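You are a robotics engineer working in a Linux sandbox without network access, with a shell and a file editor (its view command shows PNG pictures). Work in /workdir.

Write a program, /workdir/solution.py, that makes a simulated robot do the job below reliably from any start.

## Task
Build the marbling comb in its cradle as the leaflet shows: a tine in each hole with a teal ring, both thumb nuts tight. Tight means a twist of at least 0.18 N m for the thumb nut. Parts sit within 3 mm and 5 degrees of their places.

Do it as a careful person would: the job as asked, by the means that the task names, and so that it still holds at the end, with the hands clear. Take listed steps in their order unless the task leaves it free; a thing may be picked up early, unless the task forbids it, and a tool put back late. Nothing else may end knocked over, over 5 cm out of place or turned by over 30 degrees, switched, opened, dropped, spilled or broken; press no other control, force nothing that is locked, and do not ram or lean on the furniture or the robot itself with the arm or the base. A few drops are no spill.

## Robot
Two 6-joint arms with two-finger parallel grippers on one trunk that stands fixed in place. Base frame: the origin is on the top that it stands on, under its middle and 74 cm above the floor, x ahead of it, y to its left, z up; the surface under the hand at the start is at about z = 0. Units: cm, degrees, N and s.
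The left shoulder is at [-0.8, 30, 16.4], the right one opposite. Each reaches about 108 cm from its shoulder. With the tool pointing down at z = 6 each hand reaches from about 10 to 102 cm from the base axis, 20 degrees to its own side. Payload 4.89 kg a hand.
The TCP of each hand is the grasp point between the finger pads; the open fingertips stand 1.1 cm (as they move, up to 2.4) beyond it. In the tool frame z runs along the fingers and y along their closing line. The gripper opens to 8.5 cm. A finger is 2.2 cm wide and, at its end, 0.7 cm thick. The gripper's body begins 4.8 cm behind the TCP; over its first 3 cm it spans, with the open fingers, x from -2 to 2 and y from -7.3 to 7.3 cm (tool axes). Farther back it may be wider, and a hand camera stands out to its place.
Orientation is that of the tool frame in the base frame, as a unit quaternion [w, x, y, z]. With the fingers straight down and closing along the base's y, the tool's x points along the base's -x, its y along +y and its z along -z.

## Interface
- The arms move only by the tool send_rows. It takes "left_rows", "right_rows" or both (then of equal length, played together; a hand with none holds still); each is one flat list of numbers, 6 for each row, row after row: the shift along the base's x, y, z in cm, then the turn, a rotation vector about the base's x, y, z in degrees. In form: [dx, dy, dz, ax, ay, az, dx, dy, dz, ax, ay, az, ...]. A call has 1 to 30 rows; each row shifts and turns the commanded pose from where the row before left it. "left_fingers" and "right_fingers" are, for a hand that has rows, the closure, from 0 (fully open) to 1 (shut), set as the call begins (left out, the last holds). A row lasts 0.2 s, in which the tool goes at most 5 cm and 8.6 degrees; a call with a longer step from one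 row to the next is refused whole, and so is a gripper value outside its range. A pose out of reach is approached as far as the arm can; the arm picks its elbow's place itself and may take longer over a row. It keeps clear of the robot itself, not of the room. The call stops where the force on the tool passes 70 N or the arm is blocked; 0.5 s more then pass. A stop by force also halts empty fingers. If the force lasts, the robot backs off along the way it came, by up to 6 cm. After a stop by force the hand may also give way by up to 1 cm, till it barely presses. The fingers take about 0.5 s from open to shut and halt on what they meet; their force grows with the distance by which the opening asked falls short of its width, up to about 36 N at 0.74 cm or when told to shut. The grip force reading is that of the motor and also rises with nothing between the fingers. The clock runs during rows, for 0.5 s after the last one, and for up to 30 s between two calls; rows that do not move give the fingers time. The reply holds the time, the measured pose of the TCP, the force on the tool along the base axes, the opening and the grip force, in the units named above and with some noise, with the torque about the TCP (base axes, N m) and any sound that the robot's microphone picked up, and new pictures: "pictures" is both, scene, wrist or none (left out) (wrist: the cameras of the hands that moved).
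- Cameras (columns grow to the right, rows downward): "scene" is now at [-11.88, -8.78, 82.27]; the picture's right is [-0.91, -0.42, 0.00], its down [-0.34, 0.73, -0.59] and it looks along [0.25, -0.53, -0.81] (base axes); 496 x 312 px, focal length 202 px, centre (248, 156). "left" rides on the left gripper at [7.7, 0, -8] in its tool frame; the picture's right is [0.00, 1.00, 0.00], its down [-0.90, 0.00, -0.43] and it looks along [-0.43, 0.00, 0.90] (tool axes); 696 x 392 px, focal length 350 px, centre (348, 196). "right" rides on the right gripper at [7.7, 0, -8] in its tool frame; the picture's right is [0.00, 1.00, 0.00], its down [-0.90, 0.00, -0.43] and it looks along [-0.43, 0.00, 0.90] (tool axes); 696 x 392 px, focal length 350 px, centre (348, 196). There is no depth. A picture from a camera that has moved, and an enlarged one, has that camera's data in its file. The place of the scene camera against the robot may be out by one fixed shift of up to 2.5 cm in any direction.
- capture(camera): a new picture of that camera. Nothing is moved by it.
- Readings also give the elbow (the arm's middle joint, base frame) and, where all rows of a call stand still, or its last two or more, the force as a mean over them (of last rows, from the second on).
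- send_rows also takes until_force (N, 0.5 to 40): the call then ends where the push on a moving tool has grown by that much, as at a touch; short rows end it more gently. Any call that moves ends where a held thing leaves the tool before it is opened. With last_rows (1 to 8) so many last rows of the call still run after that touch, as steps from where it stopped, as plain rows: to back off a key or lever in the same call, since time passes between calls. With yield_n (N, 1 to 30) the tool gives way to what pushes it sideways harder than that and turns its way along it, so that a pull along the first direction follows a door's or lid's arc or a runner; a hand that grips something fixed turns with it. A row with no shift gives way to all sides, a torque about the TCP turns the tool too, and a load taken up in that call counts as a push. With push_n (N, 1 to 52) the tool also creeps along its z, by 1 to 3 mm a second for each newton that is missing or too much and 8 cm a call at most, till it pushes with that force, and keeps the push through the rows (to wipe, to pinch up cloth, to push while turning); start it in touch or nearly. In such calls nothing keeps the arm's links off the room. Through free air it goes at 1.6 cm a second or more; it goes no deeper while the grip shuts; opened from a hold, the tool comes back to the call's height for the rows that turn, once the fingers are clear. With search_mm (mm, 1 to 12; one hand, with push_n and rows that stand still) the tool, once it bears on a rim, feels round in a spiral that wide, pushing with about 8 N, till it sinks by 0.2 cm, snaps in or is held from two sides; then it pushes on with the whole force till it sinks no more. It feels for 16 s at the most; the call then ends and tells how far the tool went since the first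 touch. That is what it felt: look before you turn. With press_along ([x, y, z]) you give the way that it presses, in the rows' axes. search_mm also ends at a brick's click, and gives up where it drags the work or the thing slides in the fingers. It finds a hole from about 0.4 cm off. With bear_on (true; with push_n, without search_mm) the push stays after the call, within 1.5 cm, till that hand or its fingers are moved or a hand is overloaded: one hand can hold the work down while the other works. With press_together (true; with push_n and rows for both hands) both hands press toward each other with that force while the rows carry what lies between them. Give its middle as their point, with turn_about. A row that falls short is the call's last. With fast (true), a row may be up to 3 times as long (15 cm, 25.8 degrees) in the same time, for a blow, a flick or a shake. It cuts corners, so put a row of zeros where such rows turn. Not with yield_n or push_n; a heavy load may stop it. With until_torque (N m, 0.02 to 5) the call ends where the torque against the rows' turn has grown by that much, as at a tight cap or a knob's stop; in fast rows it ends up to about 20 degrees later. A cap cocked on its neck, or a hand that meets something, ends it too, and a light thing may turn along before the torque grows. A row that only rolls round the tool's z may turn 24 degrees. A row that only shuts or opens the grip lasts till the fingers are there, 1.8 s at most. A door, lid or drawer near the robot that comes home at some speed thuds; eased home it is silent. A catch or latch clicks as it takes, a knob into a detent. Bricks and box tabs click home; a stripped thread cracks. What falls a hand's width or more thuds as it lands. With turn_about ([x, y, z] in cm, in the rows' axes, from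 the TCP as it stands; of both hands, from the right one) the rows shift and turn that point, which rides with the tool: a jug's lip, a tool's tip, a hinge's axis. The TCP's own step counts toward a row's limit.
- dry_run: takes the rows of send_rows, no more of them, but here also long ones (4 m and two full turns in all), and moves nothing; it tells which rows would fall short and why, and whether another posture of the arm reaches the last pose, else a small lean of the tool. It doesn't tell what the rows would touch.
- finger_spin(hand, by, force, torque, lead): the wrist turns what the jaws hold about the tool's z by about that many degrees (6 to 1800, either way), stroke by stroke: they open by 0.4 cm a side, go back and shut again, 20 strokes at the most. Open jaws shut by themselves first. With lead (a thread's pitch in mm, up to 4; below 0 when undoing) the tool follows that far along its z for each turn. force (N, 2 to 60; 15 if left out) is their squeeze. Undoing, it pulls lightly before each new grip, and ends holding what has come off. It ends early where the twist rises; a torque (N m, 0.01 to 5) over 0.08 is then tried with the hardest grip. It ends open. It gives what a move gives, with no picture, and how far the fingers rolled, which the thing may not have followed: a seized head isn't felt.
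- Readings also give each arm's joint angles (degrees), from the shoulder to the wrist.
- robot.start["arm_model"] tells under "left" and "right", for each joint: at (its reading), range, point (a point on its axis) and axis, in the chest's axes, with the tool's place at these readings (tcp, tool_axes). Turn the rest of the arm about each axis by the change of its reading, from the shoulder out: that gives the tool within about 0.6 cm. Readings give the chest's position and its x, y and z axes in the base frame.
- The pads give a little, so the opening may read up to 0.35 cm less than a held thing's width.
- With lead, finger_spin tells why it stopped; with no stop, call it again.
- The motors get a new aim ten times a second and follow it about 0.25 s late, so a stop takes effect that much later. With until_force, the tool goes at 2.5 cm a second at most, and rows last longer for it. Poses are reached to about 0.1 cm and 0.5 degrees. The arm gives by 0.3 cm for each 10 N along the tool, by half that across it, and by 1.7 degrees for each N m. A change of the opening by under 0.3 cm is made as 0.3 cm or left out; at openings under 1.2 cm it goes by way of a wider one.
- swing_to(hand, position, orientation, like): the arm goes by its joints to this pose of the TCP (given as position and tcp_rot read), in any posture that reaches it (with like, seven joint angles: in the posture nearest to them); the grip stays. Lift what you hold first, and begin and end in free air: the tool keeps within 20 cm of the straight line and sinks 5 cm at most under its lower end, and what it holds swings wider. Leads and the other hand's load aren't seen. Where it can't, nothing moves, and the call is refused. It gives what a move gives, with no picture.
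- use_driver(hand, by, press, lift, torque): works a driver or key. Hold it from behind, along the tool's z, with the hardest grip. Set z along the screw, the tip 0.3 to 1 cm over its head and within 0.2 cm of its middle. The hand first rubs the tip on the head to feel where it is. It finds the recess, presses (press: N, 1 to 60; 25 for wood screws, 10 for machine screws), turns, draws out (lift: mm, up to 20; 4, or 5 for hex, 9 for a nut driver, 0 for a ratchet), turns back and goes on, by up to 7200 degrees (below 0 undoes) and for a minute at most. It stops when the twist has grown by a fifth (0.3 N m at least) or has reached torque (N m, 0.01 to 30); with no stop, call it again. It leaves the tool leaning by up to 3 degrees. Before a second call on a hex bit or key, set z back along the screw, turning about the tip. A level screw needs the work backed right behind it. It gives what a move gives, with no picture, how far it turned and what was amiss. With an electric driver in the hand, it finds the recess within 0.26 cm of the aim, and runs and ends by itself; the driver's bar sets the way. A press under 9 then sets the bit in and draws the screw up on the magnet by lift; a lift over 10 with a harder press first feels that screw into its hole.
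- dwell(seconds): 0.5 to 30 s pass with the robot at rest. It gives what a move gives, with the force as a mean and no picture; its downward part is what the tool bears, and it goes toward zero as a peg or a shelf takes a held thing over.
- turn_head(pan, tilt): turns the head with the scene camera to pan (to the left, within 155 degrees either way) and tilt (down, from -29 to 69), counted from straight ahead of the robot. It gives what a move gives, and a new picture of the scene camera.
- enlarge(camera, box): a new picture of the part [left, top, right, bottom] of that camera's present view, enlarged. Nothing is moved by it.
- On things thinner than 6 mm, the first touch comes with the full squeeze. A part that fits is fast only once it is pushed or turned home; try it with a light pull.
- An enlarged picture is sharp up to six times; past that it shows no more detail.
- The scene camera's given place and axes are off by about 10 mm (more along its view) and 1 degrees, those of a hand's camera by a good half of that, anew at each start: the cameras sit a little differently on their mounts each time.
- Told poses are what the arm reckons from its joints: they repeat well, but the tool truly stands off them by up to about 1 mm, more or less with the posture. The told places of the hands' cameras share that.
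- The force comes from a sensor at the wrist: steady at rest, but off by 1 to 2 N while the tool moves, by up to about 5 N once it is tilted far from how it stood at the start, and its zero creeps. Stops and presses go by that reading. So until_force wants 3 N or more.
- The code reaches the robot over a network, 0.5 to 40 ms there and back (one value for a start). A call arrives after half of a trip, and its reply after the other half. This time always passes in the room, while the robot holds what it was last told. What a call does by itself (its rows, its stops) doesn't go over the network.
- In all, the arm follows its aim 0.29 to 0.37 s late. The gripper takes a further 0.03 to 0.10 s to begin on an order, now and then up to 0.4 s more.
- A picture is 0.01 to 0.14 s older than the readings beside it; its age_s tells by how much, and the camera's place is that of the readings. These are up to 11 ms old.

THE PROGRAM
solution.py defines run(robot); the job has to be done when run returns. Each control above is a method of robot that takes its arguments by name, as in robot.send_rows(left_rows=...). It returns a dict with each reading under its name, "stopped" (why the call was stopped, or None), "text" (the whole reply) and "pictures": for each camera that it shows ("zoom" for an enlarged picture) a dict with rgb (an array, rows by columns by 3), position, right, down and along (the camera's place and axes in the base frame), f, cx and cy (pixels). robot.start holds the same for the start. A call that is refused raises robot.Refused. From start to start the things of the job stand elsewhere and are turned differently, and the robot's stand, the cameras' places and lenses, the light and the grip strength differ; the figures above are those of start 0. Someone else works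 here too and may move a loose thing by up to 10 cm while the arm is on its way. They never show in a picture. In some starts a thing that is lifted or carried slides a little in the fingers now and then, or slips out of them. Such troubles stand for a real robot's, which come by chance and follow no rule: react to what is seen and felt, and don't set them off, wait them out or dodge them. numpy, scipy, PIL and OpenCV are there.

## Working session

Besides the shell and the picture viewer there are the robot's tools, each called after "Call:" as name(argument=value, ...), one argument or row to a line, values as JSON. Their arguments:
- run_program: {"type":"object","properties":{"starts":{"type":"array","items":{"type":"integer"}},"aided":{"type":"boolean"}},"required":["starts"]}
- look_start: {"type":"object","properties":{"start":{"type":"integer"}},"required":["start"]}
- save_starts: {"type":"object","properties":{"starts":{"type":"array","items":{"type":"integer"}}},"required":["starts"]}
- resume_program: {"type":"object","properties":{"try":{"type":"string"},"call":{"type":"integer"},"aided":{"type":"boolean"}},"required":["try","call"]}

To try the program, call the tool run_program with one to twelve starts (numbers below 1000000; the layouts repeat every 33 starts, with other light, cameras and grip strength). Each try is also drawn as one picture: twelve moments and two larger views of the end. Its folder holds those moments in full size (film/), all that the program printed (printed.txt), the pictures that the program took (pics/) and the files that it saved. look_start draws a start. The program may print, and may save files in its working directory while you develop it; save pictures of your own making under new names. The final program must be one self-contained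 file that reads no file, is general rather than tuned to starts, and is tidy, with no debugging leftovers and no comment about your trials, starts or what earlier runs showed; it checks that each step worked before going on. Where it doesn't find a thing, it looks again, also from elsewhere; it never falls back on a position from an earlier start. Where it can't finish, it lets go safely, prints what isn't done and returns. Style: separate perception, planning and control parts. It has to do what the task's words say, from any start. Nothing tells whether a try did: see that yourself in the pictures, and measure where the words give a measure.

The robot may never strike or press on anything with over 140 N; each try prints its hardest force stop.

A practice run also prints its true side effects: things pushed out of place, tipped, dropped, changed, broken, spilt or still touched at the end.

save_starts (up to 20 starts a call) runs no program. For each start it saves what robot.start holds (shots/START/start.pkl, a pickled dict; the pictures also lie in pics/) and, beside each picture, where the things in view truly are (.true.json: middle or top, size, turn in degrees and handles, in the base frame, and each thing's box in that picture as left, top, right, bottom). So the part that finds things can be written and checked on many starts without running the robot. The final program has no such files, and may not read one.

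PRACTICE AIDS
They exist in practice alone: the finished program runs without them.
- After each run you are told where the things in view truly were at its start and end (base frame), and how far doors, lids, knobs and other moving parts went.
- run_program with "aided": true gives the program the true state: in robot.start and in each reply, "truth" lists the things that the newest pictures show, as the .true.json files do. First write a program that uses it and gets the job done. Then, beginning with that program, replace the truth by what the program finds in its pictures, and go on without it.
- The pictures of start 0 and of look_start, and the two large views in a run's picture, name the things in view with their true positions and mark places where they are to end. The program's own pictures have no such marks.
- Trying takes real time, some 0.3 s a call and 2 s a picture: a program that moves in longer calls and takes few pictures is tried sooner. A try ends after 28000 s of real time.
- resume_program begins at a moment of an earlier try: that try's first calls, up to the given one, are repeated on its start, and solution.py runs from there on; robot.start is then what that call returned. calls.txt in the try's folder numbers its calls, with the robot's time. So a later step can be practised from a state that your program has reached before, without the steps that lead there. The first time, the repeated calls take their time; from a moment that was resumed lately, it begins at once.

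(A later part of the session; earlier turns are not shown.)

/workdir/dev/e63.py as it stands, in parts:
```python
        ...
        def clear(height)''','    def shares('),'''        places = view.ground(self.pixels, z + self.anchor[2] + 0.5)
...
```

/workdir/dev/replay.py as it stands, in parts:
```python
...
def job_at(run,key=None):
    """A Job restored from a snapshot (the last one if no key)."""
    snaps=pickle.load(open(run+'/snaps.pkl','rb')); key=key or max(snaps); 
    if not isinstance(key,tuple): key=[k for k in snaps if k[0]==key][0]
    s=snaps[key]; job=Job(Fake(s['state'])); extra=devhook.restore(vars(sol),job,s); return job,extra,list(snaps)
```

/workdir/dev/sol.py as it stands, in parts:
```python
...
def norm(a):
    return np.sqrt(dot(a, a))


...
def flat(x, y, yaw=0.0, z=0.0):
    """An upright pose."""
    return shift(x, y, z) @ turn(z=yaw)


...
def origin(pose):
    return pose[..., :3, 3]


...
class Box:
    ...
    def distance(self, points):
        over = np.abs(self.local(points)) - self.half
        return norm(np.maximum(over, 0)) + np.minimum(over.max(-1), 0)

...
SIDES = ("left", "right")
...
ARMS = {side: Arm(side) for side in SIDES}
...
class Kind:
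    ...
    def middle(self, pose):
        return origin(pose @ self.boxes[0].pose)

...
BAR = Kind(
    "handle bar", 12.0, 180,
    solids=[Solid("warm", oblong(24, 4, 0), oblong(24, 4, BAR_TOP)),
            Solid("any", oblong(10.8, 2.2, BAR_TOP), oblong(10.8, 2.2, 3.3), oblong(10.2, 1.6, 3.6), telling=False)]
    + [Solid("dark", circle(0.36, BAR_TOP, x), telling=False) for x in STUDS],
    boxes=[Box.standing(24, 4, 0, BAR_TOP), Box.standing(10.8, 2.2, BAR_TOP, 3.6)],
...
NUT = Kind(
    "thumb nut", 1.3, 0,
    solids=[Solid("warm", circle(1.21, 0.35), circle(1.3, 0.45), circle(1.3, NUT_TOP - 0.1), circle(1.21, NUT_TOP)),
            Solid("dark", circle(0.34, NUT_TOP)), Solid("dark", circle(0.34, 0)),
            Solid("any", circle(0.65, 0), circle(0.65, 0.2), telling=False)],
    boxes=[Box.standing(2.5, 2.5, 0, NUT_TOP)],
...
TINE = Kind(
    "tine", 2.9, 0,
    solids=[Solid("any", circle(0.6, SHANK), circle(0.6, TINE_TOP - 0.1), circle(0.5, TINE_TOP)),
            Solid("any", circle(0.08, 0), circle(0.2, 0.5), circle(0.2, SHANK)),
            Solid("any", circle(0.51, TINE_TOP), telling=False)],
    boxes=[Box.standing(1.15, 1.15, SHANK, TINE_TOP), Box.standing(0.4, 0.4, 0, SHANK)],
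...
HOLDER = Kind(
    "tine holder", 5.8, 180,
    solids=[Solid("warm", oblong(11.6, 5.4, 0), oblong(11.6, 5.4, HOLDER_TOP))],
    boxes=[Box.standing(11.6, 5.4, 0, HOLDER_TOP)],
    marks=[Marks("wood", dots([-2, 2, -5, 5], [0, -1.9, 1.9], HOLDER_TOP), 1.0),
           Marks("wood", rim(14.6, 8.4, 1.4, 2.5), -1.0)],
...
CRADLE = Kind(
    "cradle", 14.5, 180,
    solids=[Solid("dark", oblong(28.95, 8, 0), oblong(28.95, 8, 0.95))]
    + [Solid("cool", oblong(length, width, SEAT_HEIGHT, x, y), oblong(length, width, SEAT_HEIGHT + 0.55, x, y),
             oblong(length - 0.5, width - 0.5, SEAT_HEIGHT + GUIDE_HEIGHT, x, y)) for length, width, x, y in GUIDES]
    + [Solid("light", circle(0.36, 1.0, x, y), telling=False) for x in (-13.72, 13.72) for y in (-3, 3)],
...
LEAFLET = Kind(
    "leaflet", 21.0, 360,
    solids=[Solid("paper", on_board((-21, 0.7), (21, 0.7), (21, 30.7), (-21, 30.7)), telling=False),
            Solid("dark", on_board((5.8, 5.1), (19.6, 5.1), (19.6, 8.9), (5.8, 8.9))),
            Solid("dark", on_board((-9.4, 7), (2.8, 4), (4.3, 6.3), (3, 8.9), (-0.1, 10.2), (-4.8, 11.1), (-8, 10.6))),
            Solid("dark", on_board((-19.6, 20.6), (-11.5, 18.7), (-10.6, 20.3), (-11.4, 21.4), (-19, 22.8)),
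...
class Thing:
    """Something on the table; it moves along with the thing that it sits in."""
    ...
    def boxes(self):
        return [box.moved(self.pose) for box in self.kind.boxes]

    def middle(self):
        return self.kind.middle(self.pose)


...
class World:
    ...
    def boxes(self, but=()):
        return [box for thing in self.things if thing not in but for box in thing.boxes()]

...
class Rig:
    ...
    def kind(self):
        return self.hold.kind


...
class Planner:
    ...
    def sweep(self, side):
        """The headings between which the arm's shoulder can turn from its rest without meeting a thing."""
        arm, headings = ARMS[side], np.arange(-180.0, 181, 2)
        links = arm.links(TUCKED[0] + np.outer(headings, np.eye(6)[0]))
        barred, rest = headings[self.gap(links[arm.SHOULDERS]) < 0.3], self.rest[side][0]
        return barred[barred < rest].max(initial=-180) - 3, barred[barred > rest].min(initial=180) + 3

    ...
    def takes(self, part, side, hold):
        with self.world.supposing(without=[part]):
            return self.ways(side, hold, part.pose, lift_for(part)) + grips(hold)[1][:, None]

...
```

View /workdir/pics/m.png

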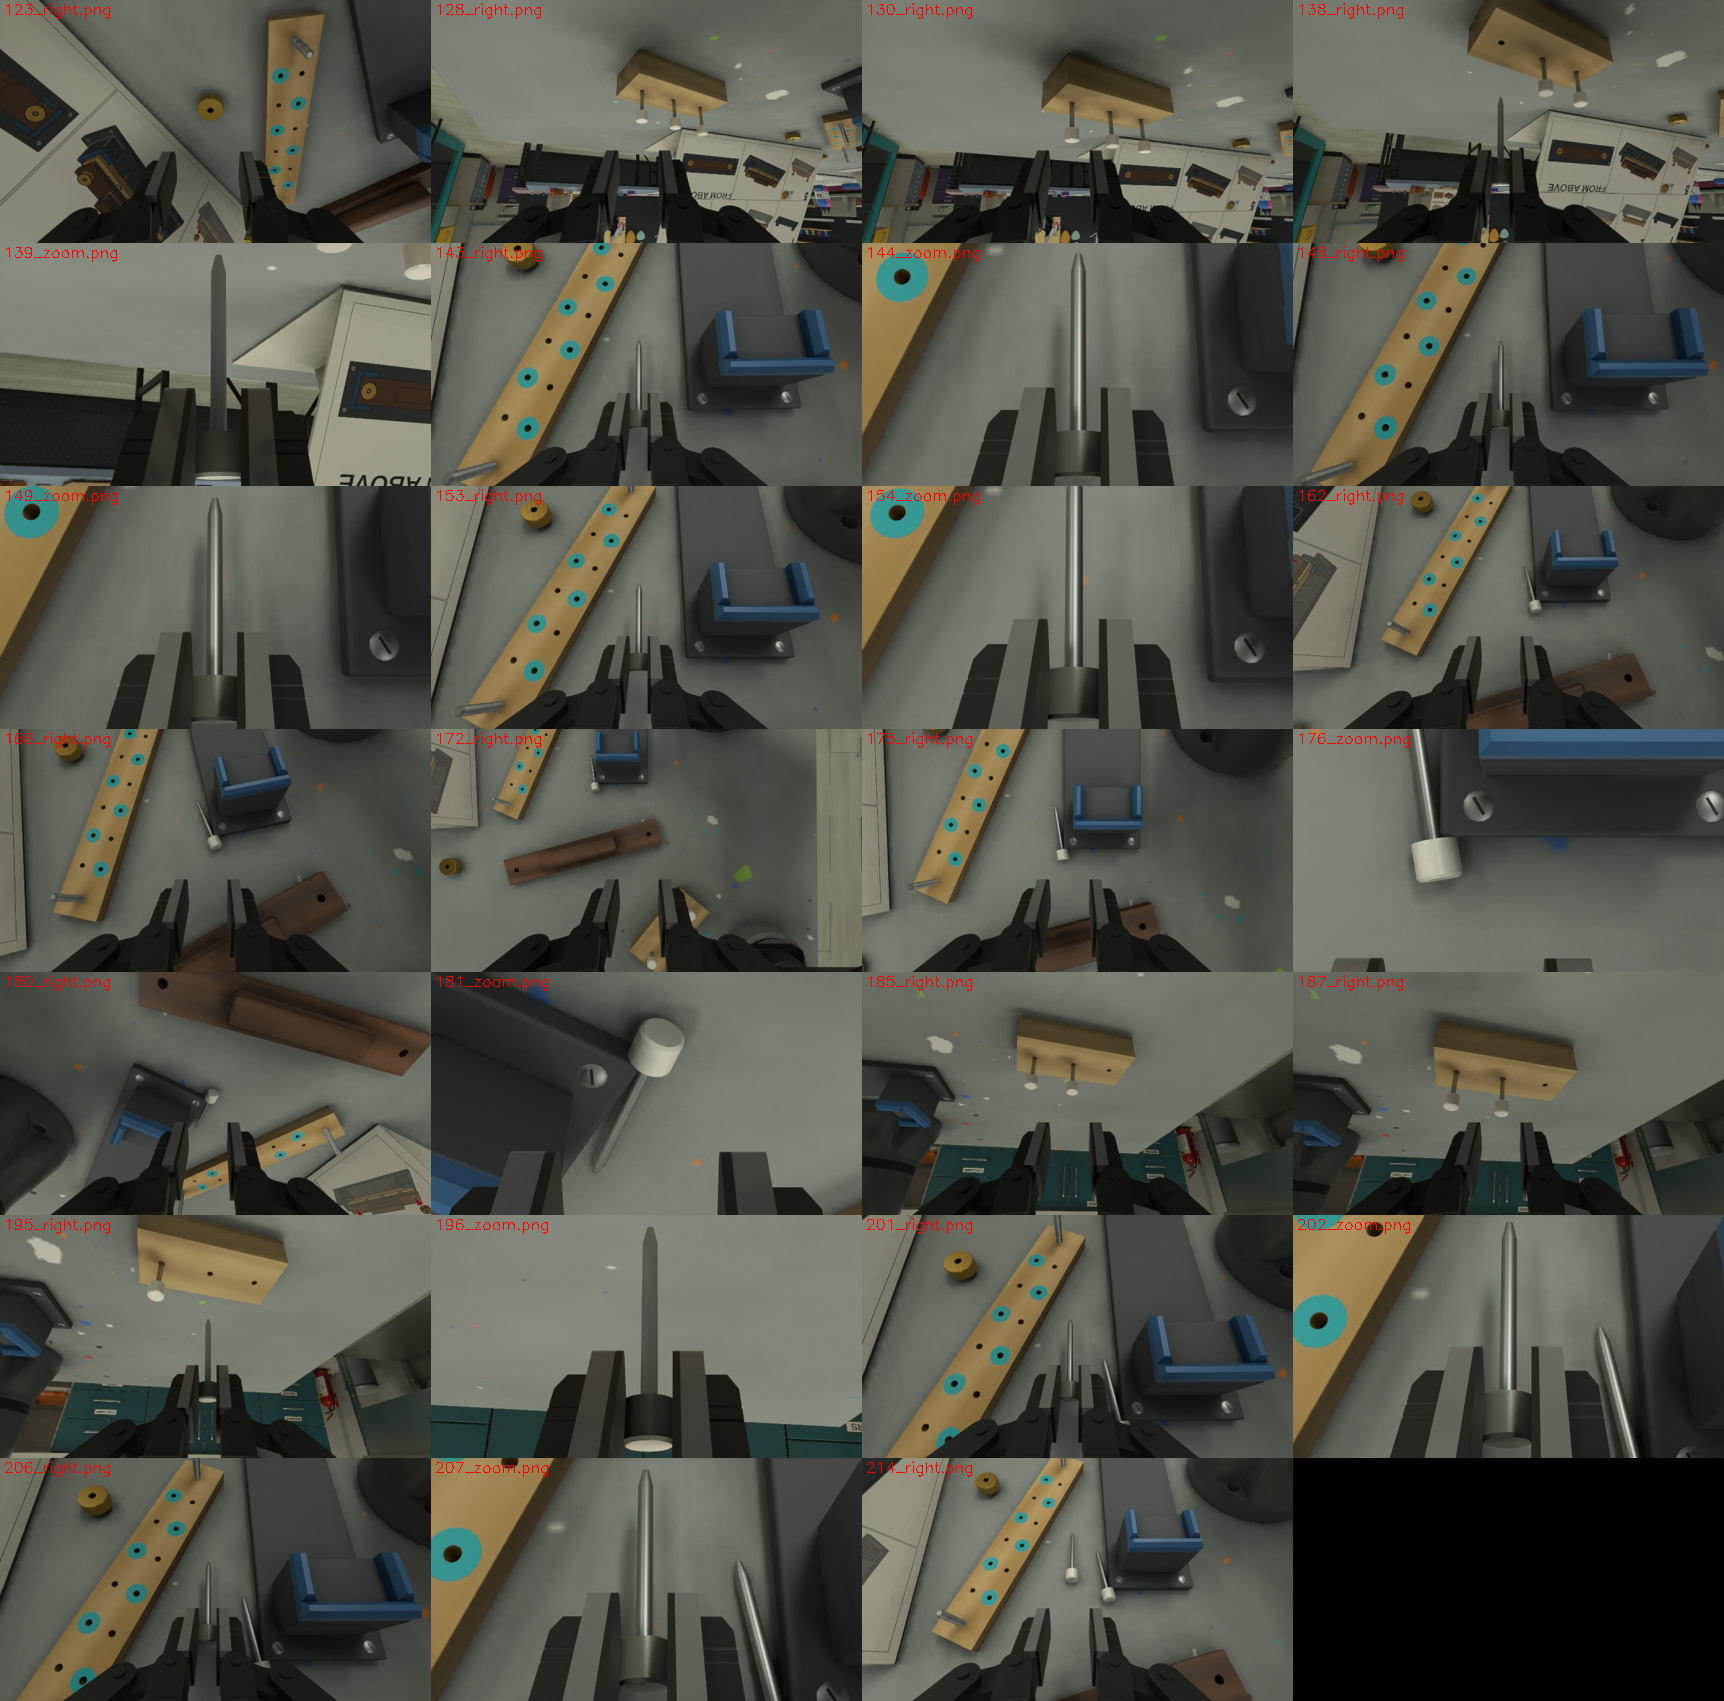

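```bash
cd /workdir/dev; cat t9.py; cat > t50.py <<'E'
# reach map for a loose part once the comb stands
from replay import *
import time
run='/workdir/runs/'+sys.argv[1]; job,extra,keys=job_at(run); kind={'nut':NUT,'tine':TINE,'bar':BAR}[sys.argv[2]]
w,p=job.world,job.planner
print([(t.kind.name,origin(t.pose).round().tolist()) for t in w.things]); print(p.rest,{s:p.sweep(s) for s in SIDES})
w.things=[t for t in w.things if t.base is not None or t.kind in(CRADLE,LEAFLET,HOLDER)]
t0=time.time()
ys=np.arange(15,-86,-4.)
print('     '+''.join(f'{y:4.0f}' for y in ys))
for x in np.arange(50,-3,-4.):
    row=''
    for y in ys:
        pose=flat(x,y,float(sys.argv[3]) if len(sys.argv)>3 else 0)@kind.rest; th=Thing(kind,pose)
        if min(b.distance(th.middle()) for b in w.boxes())<1 or min(norm(th.middle()-a.foot) for a in ARMS.values())<8.5: row+='   #'; continue
        s=''
        for side in SIDES:
            c=[p.takes(th,side,h).min() for h in kind.holds]
            s+=side[0].upper() if np.isfinite(c[0]) else side[0] if np.isfinite(min(c)) else ''
        row+=(s or '.').rjust(4); p.known.clear()
    print(f'{x:4.0f} '+row)
print(time.time()-t0)
E
python3 t50.py 038_start115 nut
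```

```text
# planner on surveyed layouts
from replay import *
import time
class B:
    def __init__(s): s.q=dict(left=np.array([0,-15,100,85,90,0.]),right=np.array([-40,-15,100,85,90,0.]))
    def joints(s,side): return s.q[side]
    def opening(s,side): return 4.
    def pose(s,side): return ARMS[side].pose(s.q[side])
def lean(g): return round(np.degrees(np.arctan2(np.hypot(g[0,2],g[1,2])*np.sign(-g[2,0]),-g[2,2])))
def layout(r):
    c=r+'/things.pkl'
    if not os.path.exists(c):
        b,views,truth=load(r); st=Stock()
        for v in views: st.add(v)
        th=st.things(); st.calibrate(b.mounts); L=[(t.kind.name,t.pose) for t in th]
        if 'leaflet' not in [n for n,_ in L]: t=[x for x in truth if 'leaflet' in x['name']][0]; L.append(('leaflet',flat(*t['centre'][:2],t['yaw'])))
        pickle.dump(L,open(c,'wb'))
    K={k.name:k for k in WANTED}; return [Thing(K[n],p) for n,p in pickle.load(open(c,'rb'))]
for r in RUNS[int(sys.argv[1])::int(sys.argv[2])]:
    w=World(); w.things=layout(r); b=B(); p=Planner(b,w); t0=time.time(); out=[]
    pts=np.concatenate([carry(t.pose,oblong(*(2*t.kind.boxes[0].half[:2]),0)) for t in w.things if t.kind is not LEAFLET])
    H=ConvexHull(pts[:,:2]).equations; c=dots(np.arange(0,80),np.arange(-100,100),0); w.bare=c[(c[:,:2]@H[:,:2].T+H[:,2]).max(1)<3]
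    for h in w.all(HOLDER): w.things+=[Thing(TINE,s.local,h) for s in holder_seats(h)]
    p.choose_rests(); b.q=dict(p.rest)
    def bring(part,seat):
        for k in range(3):
            m=next(p.options(part,seat,STOP_OVER_COST if k==0 else 99),None)
            if m is None: out.append('FAIL '+part.kind.name); part.base,part.local=seat.base,seat.local; return
            out.append(f"{part.kind.name[-3:]}:{m.side[0]}{lean(m.grip)}/{m.cost:.1f}"+('' if m.seat is seat else '>'))
            part.base,part.local=m.seat.base,m.seat.local
            if m.seat is seat: return
    cr=w.all(CRADLE)[0]; S=Thing(SPINE,spine_seat(cr).local,cr); Bb=Thing(BAR,bar_seat(S).local,S)
    for kind,seats,built in ((BAR,[bar_seat(S)],[S]),(NUT,nut_seats(S),[S,Bb]),(TINE,tine_seats(S,[HOLES[0],HOLES[-1]]),[S])):
        for part in w.all(kind):
            with w.supposing(without=[t for t in w.things if t.kind in [x.kind for x in built]],added=built): ok=p.can_take(part)
            if ok: continue
            m=p.stop_overs(part,seats,built)
            if not m: out.append('NOFERRY '+kind.name); continue
            m=m[0]; out.append(f"ferry-{kind.name[-3:]}:{m.side[0]}{lean(m.grip)}/{m.cost:.1f}@{m.seat.pose[0,3]:.0f},{m.seat.pose[1,3]:.0f}"); part.base,part.local=m.seat.base,m.seat.local
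    sp=w.all(SPINE)[0]; bring(sp,spine_seat(w.all(CRADLE)[0]))
    seats=tine_seats(sp,[(x,.9*(-1)**k) for k,x in enumerate(np.arange(-7.5,8,3))])
    while seats:
        t,s=p.pairs([t for t in w.all(TINE) if t.base is not sp],seats)[0]; bring(t,s); seats=[x for x in seats if x is not s]
    bring(w.all(BAR)[0],bar_seat(sp))
    seats=sorted(nut_seats(sp), key=lambda seat: -min([s.cost for s in p.strokes(seat)], default=0))
    for k,seat in enumerate(seats):
        n=next(nut for nut, stud in p.pairs([n for n in w.all(NUT) if n.base is not sp], seats[k:]) if stud is seat)
        bring(n,seat); s=p.strokes(seat); out.append(f"stroke:{s[0].side[0]}{lean(s[0].grip)}/{s[0].arc:.0f}/{s[0].cost:.1f}" if s else 'NOSTROKE'); n.local=shift(z=-.53)@n.local
    s=p.strokes(seats[0]); out.append(f"stroke:{s[0].side[0]}{lean(s[0].grip)}/{s[0].arc:.0f}/{s[0].cost:.1f}" if s else 'NOSTROKE')
    print(r.split('start')[1],round(w.all(CRADLE)[0].pose[1,3]),[int(v[0]) for v in p.rest.values()],' '.join(out),f'{time.time()-t0:.0f}s',flush=True)
[('leaflet', [55.0, -47.0, 0.0]), ('cradle', [20.0, -41.0, 0.0]), ('tine holder', [29.0, -8.0, -0.0]), ('tine holder', [13.0, -68.0, 0.0]), ('spine', [20.0, -41.0, 5.0]), ('tine', [21.0, -37.0, 1.0]), ('tine', [20.0, -34.0, 1.0]), ('tine', [21.0, -43.0, 1.0]), ('tine', [20.0, -40.0, 1.0]), ('tine', [20.0, -46.0, 1.0]), ('tine', [21.0, -49.0, 1.0]), ('handle bar', [20.0, -41.0, 7.0]), ('thumb nut', [21.0, -31.0, 9.0])]
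{'left': array([  0., -15., 100.,  85.,  90.,   0.]), 'right': array([120., -15., 100.,  85.,  90.,   0.])} {'left': (np.float64(-183.0), np.float64(183.0)), 'right': (np.float64(-33.0), np.float64(183.0))}
       15  11   7   3  -1  -5  -9 -13 -17 -21 -25 -29 -33 -37 -41 -45 -49 -53 -57 -61 -65 -69 -73 -77 -81 -85
  50   LR  LR  LR  LR  LR  LR  LR  LR  LR  LR  lr   #   #   #   #   #   #   #   #   #   #   #   .   .   .   .
  46   LR  LR  LR  LR  LR  LR  LR  LR  LR  LR  LR   #   #   #   #   #   #   #   #   #   #   #   .   .   .   .
  42   LR  LR  LR  LR  LR  LR  LR  LR  LR  LR  LR  LR  LR  LR  LR  LR  LR  LR  LR   R   R   .   .   .   .   .
  38   LR  LR  LR  LR  LR  LR  LR  LR  LR  LR  LR  LR  LR  LR  LR  LR  LR  LR  LR  lR   R   .   .   .   .   .
  34   LR  LR  LR  LR  LR  LR   #   #  LR  LR  LR  LR  LR  LR  LR  LR  LR  LR  LR  lR   r   .   .   .   .   .
  30   LR  LR  LR  LR  LR   #   #   #  LR  LR  LR  LR  LR  LR  LR  LR  LR  LR  LR  Lr   .   .   .   .   .   .
  26   LR  LR  LR  LR  LR   #   #  LR  LR  LR  LR  LR  LR  LR  LR  LR  LR   R   r   .   .   .   .   .   .   .
  22   LR  LR  LR  LR  LR  LR  LR  LR  LR  LR  LR   #   #   #   #   #   #   #   .   .   .   .   .   .   .   .
  18   LR  LR  LR  LR  LR  LR  LR  LR  LR  LR  LR   #   #   #   #   #   #   #   .   .   .   .   .   .   .   .
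  14   LR  LR  LR  LR  LR  LR  LR  LR  LR  LR  LR  LR   .   .   #   .   .   .   .   .   #   #   #   .   .   .
  10   LR  LR  LR  LR  LR  LR  LR  LR  LR  LR  LR  LR   .   #   #   #   #   .   .   .   #   #   #   .   .   .
   6   LR  LR  LR  LR   .  LR  LR  LR  LR  LR  LR  LR   .   #   #   #   #   .   .   .   .   .   .   .   .   .
   2   LR  LR  LR   .   .   l  LR  LR  LR  LR  LR  LR   .   #   #   #   #   .   .   .   .   .   .   .   .   .
  -2   LR  LR  LR   .   .  lr  LR  LR  LR  LR  LR  LR  LR   .   #   .   .   .   .   .   .   .   .   .   .   .
46.90351581573486
```

```bash
cd /workdir/dev; cp -r parts parts_bak_039; cat ed.py; grep -n "##" ../runs/038_start109/trace.txt | grep -v "##    " | cut -c1-170; grep -n "##" ../runs/038_start118/trace.txt | grep -v "##    [tbhrs]" | cut -c1-230
```

```text
def sub(p,*pairs):
    p='/workdir/dev/parts/'+p; s=open(p).read()
    for a,b in pairs:
        assert s.count(a)==1,(p,s.count(a),a); s=s.replace(a,b)
    open(p,'w').write(s)
def cut(p,a,b):
    s=open('/workdir/dev/parts/'+p).read(); i=s.index(a); return s[i:s.index(b,i)]
43:## 76 carry thumb nut right 0 2.9 [ 41.3 -75.9   0. ] [ 30. -36.   0.]
61:## Trying again, as TEST DROP thumb nut at [ 30. -36.   5.].
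82:## 118 carry tine right 0 6.5 [ 15.8 -78.2   0.4] [ 15.4 -22.6   0.1]
105:## Trying again, as TEST DROP tine at [ 21. -20.   5.].
128:## 167 carry tine right 0 6.8 [ 16.1 -74.1   0.4] [ 33.4 -15.4   0.1]
150:## Trying again, as TEST DROP tine at [ 39. -39.  14.].
172:## 205 carry tine right 0 6.4 [ 16.3 -70.2   0.4] [ 33.4 -15.4   0.1]
216:## 235 carry tine right 0 6.7 [ 32.7 -15.7   0.1] [ 33.4 -15.4   0.1]
233:## Trying again, as TEST DROP tine at [ 37. -21.   5.].
255:## 268 carry tine right 0 6.7 [ 32.8 -14.7   0.1] [ 33.4 -15.4   0.1]
297:## 294 carry tine right 0 6.7 [ 33.4 -15.4   0.1] [ 33.4 -15.4   0.1]
339:## 322 carry tine right 0 6.7 [ 33.2 -15.5   0.1] [ 33.4 -15.4   0.1]
378:## 345 carry tine right 0 6.7 [ 33.2 -15.6   0.1] [ 33.4 -15.4   0.1]
423:## 381 carry spine left 0 3.2 [ 33.2 -29.3   0. ] [ 20.4 -41.    4.8]
464:## 418 carry tine left 0 0.6 [ 17.3 -10.3   0.4] [ 21.3 -36.5   1.4]
509:## 455 carry tine left 0 0.7 [19.  -6.7  0.4] [ 19.5 -33.5   1.4]
554:## 491 carry tine left 0 0.9 [20.7 -3.1  0.4] [ 21.3 -42.5   1.4]
576:## Trying again, as TEST DROP tine at [ 21. -42.  16.].
603:## 532 carry tine left 1 6.3 [ 21.7 -41.3   5.8] [ 32.6 -24.6   0.1]
631:## 560 carry tine left 0 3.9 [ 32.6 -25.    0.1] [ 21.3 -42.5   1.4]
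674:## 600 carry tine left 0 3.3 [ 14.4 -22.4   0.1] [ 21.3 -48.5   1.4]
719:## 646 carry tine right 0 3.8 [ 33.8 -15.2   0.1] [ 19.5 -39.5   1.4]
771:## A step failed, as no hand can carry the tine.
772:## A step failed, as no hand can carry the tine.
773:## A step failed, as no hand can carry the tine.
777:## Not done: set the tines, lay the handle bar, start the nuts, tighten the nuts.
778:## END 696.8 cpu 90
32:##    mount right [ 0.56  0.33 -0.65 -0.45 -0.05 -0.14] 0.087
36:##    mount right [ 0.52  0.36 -0.64 -0.42 -0.02 -0.14] 0.05
40:##    mount right [ 0.5   0.33 -0.63 -0.45  0.01 -0.15] 0.035
47:##    mount left [ 0.14  0.01  0.17  0.21 -0.57  0.14] 0.035
51:##    mount left [ 0.14 -0.06  0.18  0.16 -0.57  0.14] 0.03
59:## 108 carry handle bar right 0 3.6 [ 39.7 -94.3   0. ] [ 30. -24.   0.]
86:##    lowered 0.0 0.0 -0.03 [ 0.1 -0.4  0.5]
91:##    lies [-0.03 -0.08 -0.   -0.    0.    0.41]
97:## 151 carry tine right 0 6.9 [ 34.2 -80.9   0.4] [ 30.  -41.3   0.1]
138:##    lowered 0.0 0.0 -0.01 [-0.1 -1.  -0.5]
144:##    lies [ 1.45 -0.46 -0.    0.    0.    3.02]
148:## 190 carry tine right 0 7.1 [ 31.4 -41.7   0.1] [ 30.  -41.3   0.1]
180:##    lowered 0.0 0.0 -0.1 [-0.1  0.   2.7]
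186:##    lies [-0.01  0.09 -0.   -0.    0.    0.12]
190:## 218 carry tine right 0 7.1 [ 30.  -41.2   0.1] [ 30.  -41.3   0.1]
234:##    lowered 0.0 0.0 0.04 [-0.2 -0.8  0.1]
240:##    lies [ 0.19 -0.36 -0.    0.    0.   -0.33]
244:## 255 carry tine right 0 7.1 [ 30.2 -41.6   0.1] [ 30.  -41.3   0.1]
288:##    lowered 0.0 0.0 0.01 [-1.   0.1 -0.4]
294:##    lies [-0.34 -0.24 -0.   -0.    0.   -3.35]
298:## 290 carry tine right 0 7.1 [ 29.7 -41.5   0.1] [ 30.  -41.3   0.1]
336:##    lowered 0.0 0.0 0.05 [-0.3 -0.9 -0.3]
342:##    lies [-0.09 -0.42 -0.    0.    0.   -0.24]
346:## 323 carry tine right 0 7.1 [ 29.9 -41.7   0.1] [ 30.  -41.3   0.1]
366:## Trying again, as TEST DROP tine at [ 30. -35.   5.].
372:##    lead [ 29.8 -38.8   0.7] 0.89
383:##    laid 0.98 86 0.97 83 False 0.97 1.0
384:##    located [ 30.05 -38.73   0.74] 83.5
390:##    put not confirmed False left hand would fall short: row 24 (row 24: the arm would meet the other arm; short by 1.1 cm and 0.0 degrees; another posture of the arm reaches the last pose)
392:##    put not confirmed False left hand would fall short: row 24 (row 24: the arm would meet the other arm; short by 1.1 cm and 0.0 degrees; another posture of the arm reaches the last pose)
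394:##    put not confirmed False left hand would fall short: row 23 (row 23: the arm would meet the other arm; short by 1.8 cm and 0.0 degrees; another posture of the arm reaches the last pose)
396:##    put not confirmed False left hand would fall short: row 25 (row 25: the arm would meet the other arm; short by 8.0 cm and 0.0 degrees; another posture of the arm reaches the last pose)
398:##    put not confirmed False left hand would fall short: row 23 (row 23: the arm would meet the other arm; short by 1.6 cm and 0.0 degrees; another posture of the arm reaches the last pose)
400:##    put not confirmed False left hand would fall short: row 25 (row 25: the arm would meet the other arm; short by 8.0 cm and 0.0 degrees; another posture of the arm reaches the last pose)
403:##    no way False left hand would fall short: row 19 (row 19: the arm would meet the robot's body; short by 0.7 cm and 0.0 degrees; another posture of the arm reaches the last pose)
407:## 373 carry spine left 0 4.8 [ 13.9 -27.6   0. ] [ 14. -26.   0.]
429:##    lowered 0.0 0.0 0.02 [0.2 1.2 4.6]
434:##    lies [-0.03  0.04  0.   -0.    0.    0.01]
436:##    put not confirmed False left hand would fall short: row 29 (row 29: the arm would meet the other arm; short by 0.9 cm and 0.0 degrees; another posture of the arm reaches the last pose)
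440:## 402 carry spine left 0 3.9 [ 14. -26.   0.] [ 20.5 -45.9   4.8]
468:##    lowered 0.0 0.0 0.04 [ 0.7 -0.3  3.9]
481:## 445 carry tine left 0 0.8 [ 15.8 -18.2   0.4] [ 19.6 -38.4   1.4]
518:##    lowered 0.0 0.0 0.04 [0.5 0.8 1. ]
527:## 487 carry tine left 0 0.8 [ 15.4 -14.1   0.4] [ 21.4 -41.4   1.4]
562:##    lowered 0.0 0.0 -0.04 [-0.2  0.8  0.8]
571:## 524 carry tine left 0 1.3 [ 14.9 -10.2   0.4] [ 21.4 -47.4   1.4]
593:## Trying again, as TEST DROP tine at [ 22. -43.  18.].
613:##    lead [ 14.1 -39.9   0.7] 0.7
624:##    laid 0.97 97 0.98 84 True 0.98 0.94
625:##    located [ 13.94 -39.89   0.74] 83.5
626:## A step failed, as no hand can carry the tine.
630:##    no way True [-38.  16. 105. 104. 120. 121.]
632:##    no way True [-34.  22. 100.  96. 127. 130.]
634:##    no way True [-38.  27.  90.  85. 121. 141.]
639:## 603 carry tine right 0 3.7 [ 38.9 -74.3   0.4] [ 19.6 -50.4   1.4]
673:##    lowered 0.0 0.0 -0.02 [-0.6 -1.2  0.9]
682:## 637 carry tine right 0 3.2 [ 36.5 -77.5   0.4] [ 21.4 -53.4   1.4]
715:##    lowered 0.0 0.0 0.04 [-0.5 -0.4  1.4]
725:## 674 carry tine right 0 3.6 [ 30.1 -44.    0.1] [ 21.4 -47.4   1.4]
758:##    lowered 0.0 0.0 0.07 [-0.5 -1.   0.2]
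764:## A step failed, as no hand can carry the tine.
765:## A step failed, as no hand can carry the tine.
769:## Not done: set the tines, lay the handle bar, start the nuts, tighten the nuts.
770:## END 717.6 cpu 109
```

```bash
cd /workdir/runs; for f in $(ls -d 0[23]*_start*); do [ -f $f/trace.txt ] && awk -v f=$f '/## [0-9]+ carry/{n++; last=$0} /left the tool|slipped|not where it was|missed/{ if ($0 !~ /TEST/) print f, "carry#" n, substr(last,1,75), "|", substr($0,1,110)} END{print f, "total", n}' $f/trace.txt; done 2>/dev/null | grep -v "total $" | cut -c1-220 | awk '/total/{printf "%s:%s ", $1,$3; next} {print "\n" $0}' | grep -v '^$' | cut -c1-400 | head -70
```

```text
025_start7:11 029_start0:3 029_start2:4 029_start23:11 029_start4:10 029_start5:1 029_start9:4 030_start0:13 030_start2:14 030_start23:10 
030_start4 carry#9 ## 388 carry thumb nut right 2.0 [ 31.  -53.8   0. ] [ 20.4 -46.4   9. ] | ## Trying again, as the fingers missed the thumb nut.
030_start4 carry#10 ## 416 carry thumb nut left 2.3 [ 31.  -53.9   0. ] [ 20.4 -46.4   9. ] | ## Trying again, as the thumb nut is not where it was.
030_start4:12 
030_start5 carry#6 ## 314 carry tine left 3.6 [ 27.4 -38.6   0.1] [ 21.4 -48.5   1.4] | ## Trying again, as the tine is not where it was.
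030_start5:12 
030_start9 carry#1 ## 104 carry thumb nut right 3.4 [ 21.9 -74.9   0. ] [ 32. -30.   0.] | ## Trying again, as the fingers missed the thumb nut.
030_start9 carry#2 ## 118 carry thumb nut right 2.8 [ 22.  -74.7   0. ] [ 32. -30.   0.] | ## Trying again, as the thumb nut is not where it was.
030_start9 carry#13 ## 542 carry tine right 3.8 [ 29.4 -17.4   0.1] [ 21.3 -48.5   1.4] | ## Trying again, as the tine is not where it was.
030_start9:17 
035_start33 carry#1 ## 106 carry handle bar right 4.1 [ 21.5 -65.6   0. ] [ 30. -46.   0.] | ## Trying again, as the handle bar is not where it was.
035_start33 carry#13 ## 548 carry thumb nut left 3.1 [ 35.8 -46.    0. ] [ 20.4 -56.4   9. ] | ## Trying again, as the thumb nut is not where it was.
035_start33:13 
035_start42 carry#1 ## 90 carry thumb nut right 3.4 [ 21.9 -74.8   0. ] [ 30. -30.   0.] | 54 104.2 send_rows r n17 d[8.04 44.67 -5.33 -0.05 -0.48 0.02]  p[30.22 -30.0 4.98] F[-0.1 -1.6 0.1] T[0.24 -0.
035_start42 carry#1 ## 90 carry thumb nut right 3.4 [ 21.9 -74.8   0. ] [ 30. -30.   0.] | ## Trying again, as the part slipped from the right hand.
035_start42:21 035_start49:4 
035_start60 carry#6 ## 269 carry tine left 0.6 [ 15.2 -10.2   0.4] [ 21.4 -36.5   1.4] | 195 279.2 send_rows l n21 d[6.44 -26.36 1.09 -1.02 1.05 -125.39]  p[19.16 -23.67 18.95] F[0.0 -0.7 -0.1] T[0.1
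035_start60 carry#6 ## 269 carry tine left 0.6 [ 15.2 -10.2   0.4] [ 21.4 -36.5   1.4] | ## Trying again, as the part slipped from the left hand.
035_start60 carry#9 ## 377 carry tine left 0.8 [ 15.2 -10.2   0.4] [ 21.4 -42.5   1.4] | ## Trying again, as the fingers missed the tine.
035_start60 carry#10 ## 391 carry tine left 0.7 [ 15.2 -10.3   0.4] [ 21.4 -42.5   1.4] | ## Trying again, as the fingers missed the tine.
035_start60 carry#11 ## 406 carry tine left 0.7 [ 15.2 -10.3   0.4] [ 21.4 -42.5   1.4] | ## Trying again, as the fingers missed the tine.
035_start60 carry#12 ## 420 carry tine left 0.7 [ 15.2 -10.2   0.4] [ 21.4 -42.5   1.4] | ## Trying again, as the fingers missed the tine.
035_start60 carry#13 ## 434 carry tine left 0.7 [ 15.2 -10.2   0.4] [ 21.4 -42.5   1.4] | ## Trying again, as the fingers missed the tine.
035_start60 carry#14 ## 447 carry tine left 0.7 [ 15.2 -10.1   0.4] [ 21.4 -42.5   1.4] | ## Trying again, as the fingers missed the tine.
035_start60 carry#15 ## 459 carry tine left 0.7 [ 15.2 -10.2   0.4] [ 21.4 -42.5   1.4] | ## Trying again, as the fingers missed the tine.
035_start60 carry#16 ## 473 carry tine left 0.7 [ 15.1 -10.2   0.4] [ 21.4 -42.5   1.4] | ## Trying again, as the fingers missed the tine.
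035_start60 carry#17 ## 488 carry tine left 0.7 [ 15.1 -10.2   0.4] [ 21.4 -42.5   1.4] | ## Trying again, as the fingers missed the tine.
035_start60 carry#18 ## 502 carry tine left 0.7 [ 15.1 -10.2   0.4] [ 21.4 -42.5   1.4] | ## Trying again, as the fingers missed the tine.
035_start60 carry#19 ## 514 carry tine left 0.7 [ 15.1 -10.3   0.4] [ 21.4 -42.5   1.4] | ## Trying again, as the fingers missed the tine.
035_start60 carry#20 ## 528 carry tine left 1.1 [ 15.1 -10.3   0.4] [ 21.4 -42.5   1.4] | ## Trying again, as the fingers missed the tine.
035_start60 carry#21 ## 542 carry tine left 1.0 [ 15.1 -10.2   0.4] [ 21.4 -42.5   1.4] | ## Trying again, as the tine holder is not where it was.
035_start60 carry#22 ## 558 carry tine left 1.1 [ 15.2 -10.2   0.4] [ 21.4 -42.5   1.4] | ## Trying again, as the fingers missed the tine.
035_start60 carry#23 ## 569 carry tine left 1.0 [ 15.2 -10.2   0.4] [ 21.4 -42.5   1.4] | ## Trying again, as the fingers missed the tine.
035_start60 carry#24 ## 583 carry tine left 1.0 [ 15.2 -10.2   0.4] [ 21.4 -42.5   1.4] | ## Trying again, as the fingers missed the tine.
035_start60:24 
036_start100 carry#9 ## 401 carry tine left 3.5 [ 30.4 -29.4   0.1] [ 21.4 -48.5   1.4] | 820 944.0 send_rows l n13 d[-5.38 -5.98 -10.3 -19.37 47.4 64.78]  p[29.95 -42.77 5.09] F[-0.8 0.3 -0.7] T[-0.1
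036_start100:9 
036_start102 carry#2 ## 112 carry thumb nut right 2.9 [ 41.5 -79.7   0. ] [ 40. -30.   0.] | ## Trying again, as the thumb nut is not where it was.
036_start102 carry#3 ## 116 carry thumb nut right 2.7 [ 36.2 -73.4   0. ] [ 40. -30.   0.] | 73 126.0 send_rows r n9 d[0.0 0.0 7.5 0.0 0.0 0.0]  p[36.1 -73.71 6.84] F[-0.1 -0.5 -0.9] T[0.08 -0.02 -0.04] 
036_start102 carry#3 ## 116 carry thumb nut right 2.7 [ 36.2 -73.4   0. ] [ 40. -30.   0.] | ## Trying again, as the part slipped from the right hand.
036_start102:3 
036_start105 carry#2 ## 124 carry tine right 6.1 [ 16.2 -74.6   0.4] [ 31.4 -23.4   0.1] | 85 140.8 send_rows r n24 d[16.62 45.29 -9.12 91.1 -31.13 83.63]  p[34.53 -28.87 4.81] F[-1.0 1.2 1.5] T[-0.26 
036_start105 carry#2 ## 124 carry tine right 6.1 [ 16.2 -74.6   0.4] [ 31.4 -23.4   0.1] | ## Trying again, as the part slipped from the right hand.
036_start105:2 036_start109:15 036_start111:14 
036_start115 carry#1 ## 80 carry handle bar right 2.6 [ 42.  -81.7   0. ] [ 38. -40.   0.] | ## Trying again, as the handle bar is not where it was.
036_start115:14 037_start100:1 
037_start109 carry#1 ## 260 carry spine left 3.2 [ 33.2 -29.3   0. ] [ 20.4 -41.    4.8] | ## Trying again, as the spine is not where it was.
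037_start109:2 
037_start111 carry#  | 179 268.9 send_rows l n9 d[0.0 0.0 7.5 0.0 0.0 0.0]  p[28.44 -18.1 7.86] F[0.0 -0.4 -0.1] T[0.05 0.01 0.01] o0
037_start111 carry#  | ## failure the part slipped from the left hand
037_start116:1 
037_start118 carry#3 ## 174 carry spine left 3.5 [ 18.  -26.1  -0. ] [ 20.5 -45.9   4.8] | ## Trying again, as the spine is not where it was.
037_start118 carry#4 ## 182 carry spine left 3.5 [ 17.9 -26.   -0. ] [ 20.5 -45.9   4.8] | ## Trying again, as the spine is not where it was.
037_start118:5 
038_start100 carry#1 ## 89 carry handle bar right 0 3.4 [ 35.2 -65.6   0. ] [ 34. -54.   0.] | ## Trying again, as the handle bar is not where it was.
038_start100 carry#6 ## 277 carry spine left 0 3.1 [ 22.8 -18.    0. ] [ 20.5 -41.    4.8] | 193 286.4 send_rows l n9 d[0.0 0.0 7.5 0.0 0.0 0.0]  p[25.56 -18.09 10.12] F[0.3 0.4 -0.9] T[-0.04 0.1 0.02] o
038_start100 carry#6 ## 277 carry spine left 0 3.1 [ 22.8 -18.    0. ] [ 20.5 -41.    4.8] | ## Trying again, as the part slipped from the left hand.
038_start100:17 038_start109:17 
038_start115 carry#17 ## 796 carry thumb nut left 0 2.0 [ 33.9 -52.2   0. ] [ 20.5 -51.4   9. ] | ## Trying again, as the fingers missed the thumb nut.
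038_start115:17 038_start118:15 
```

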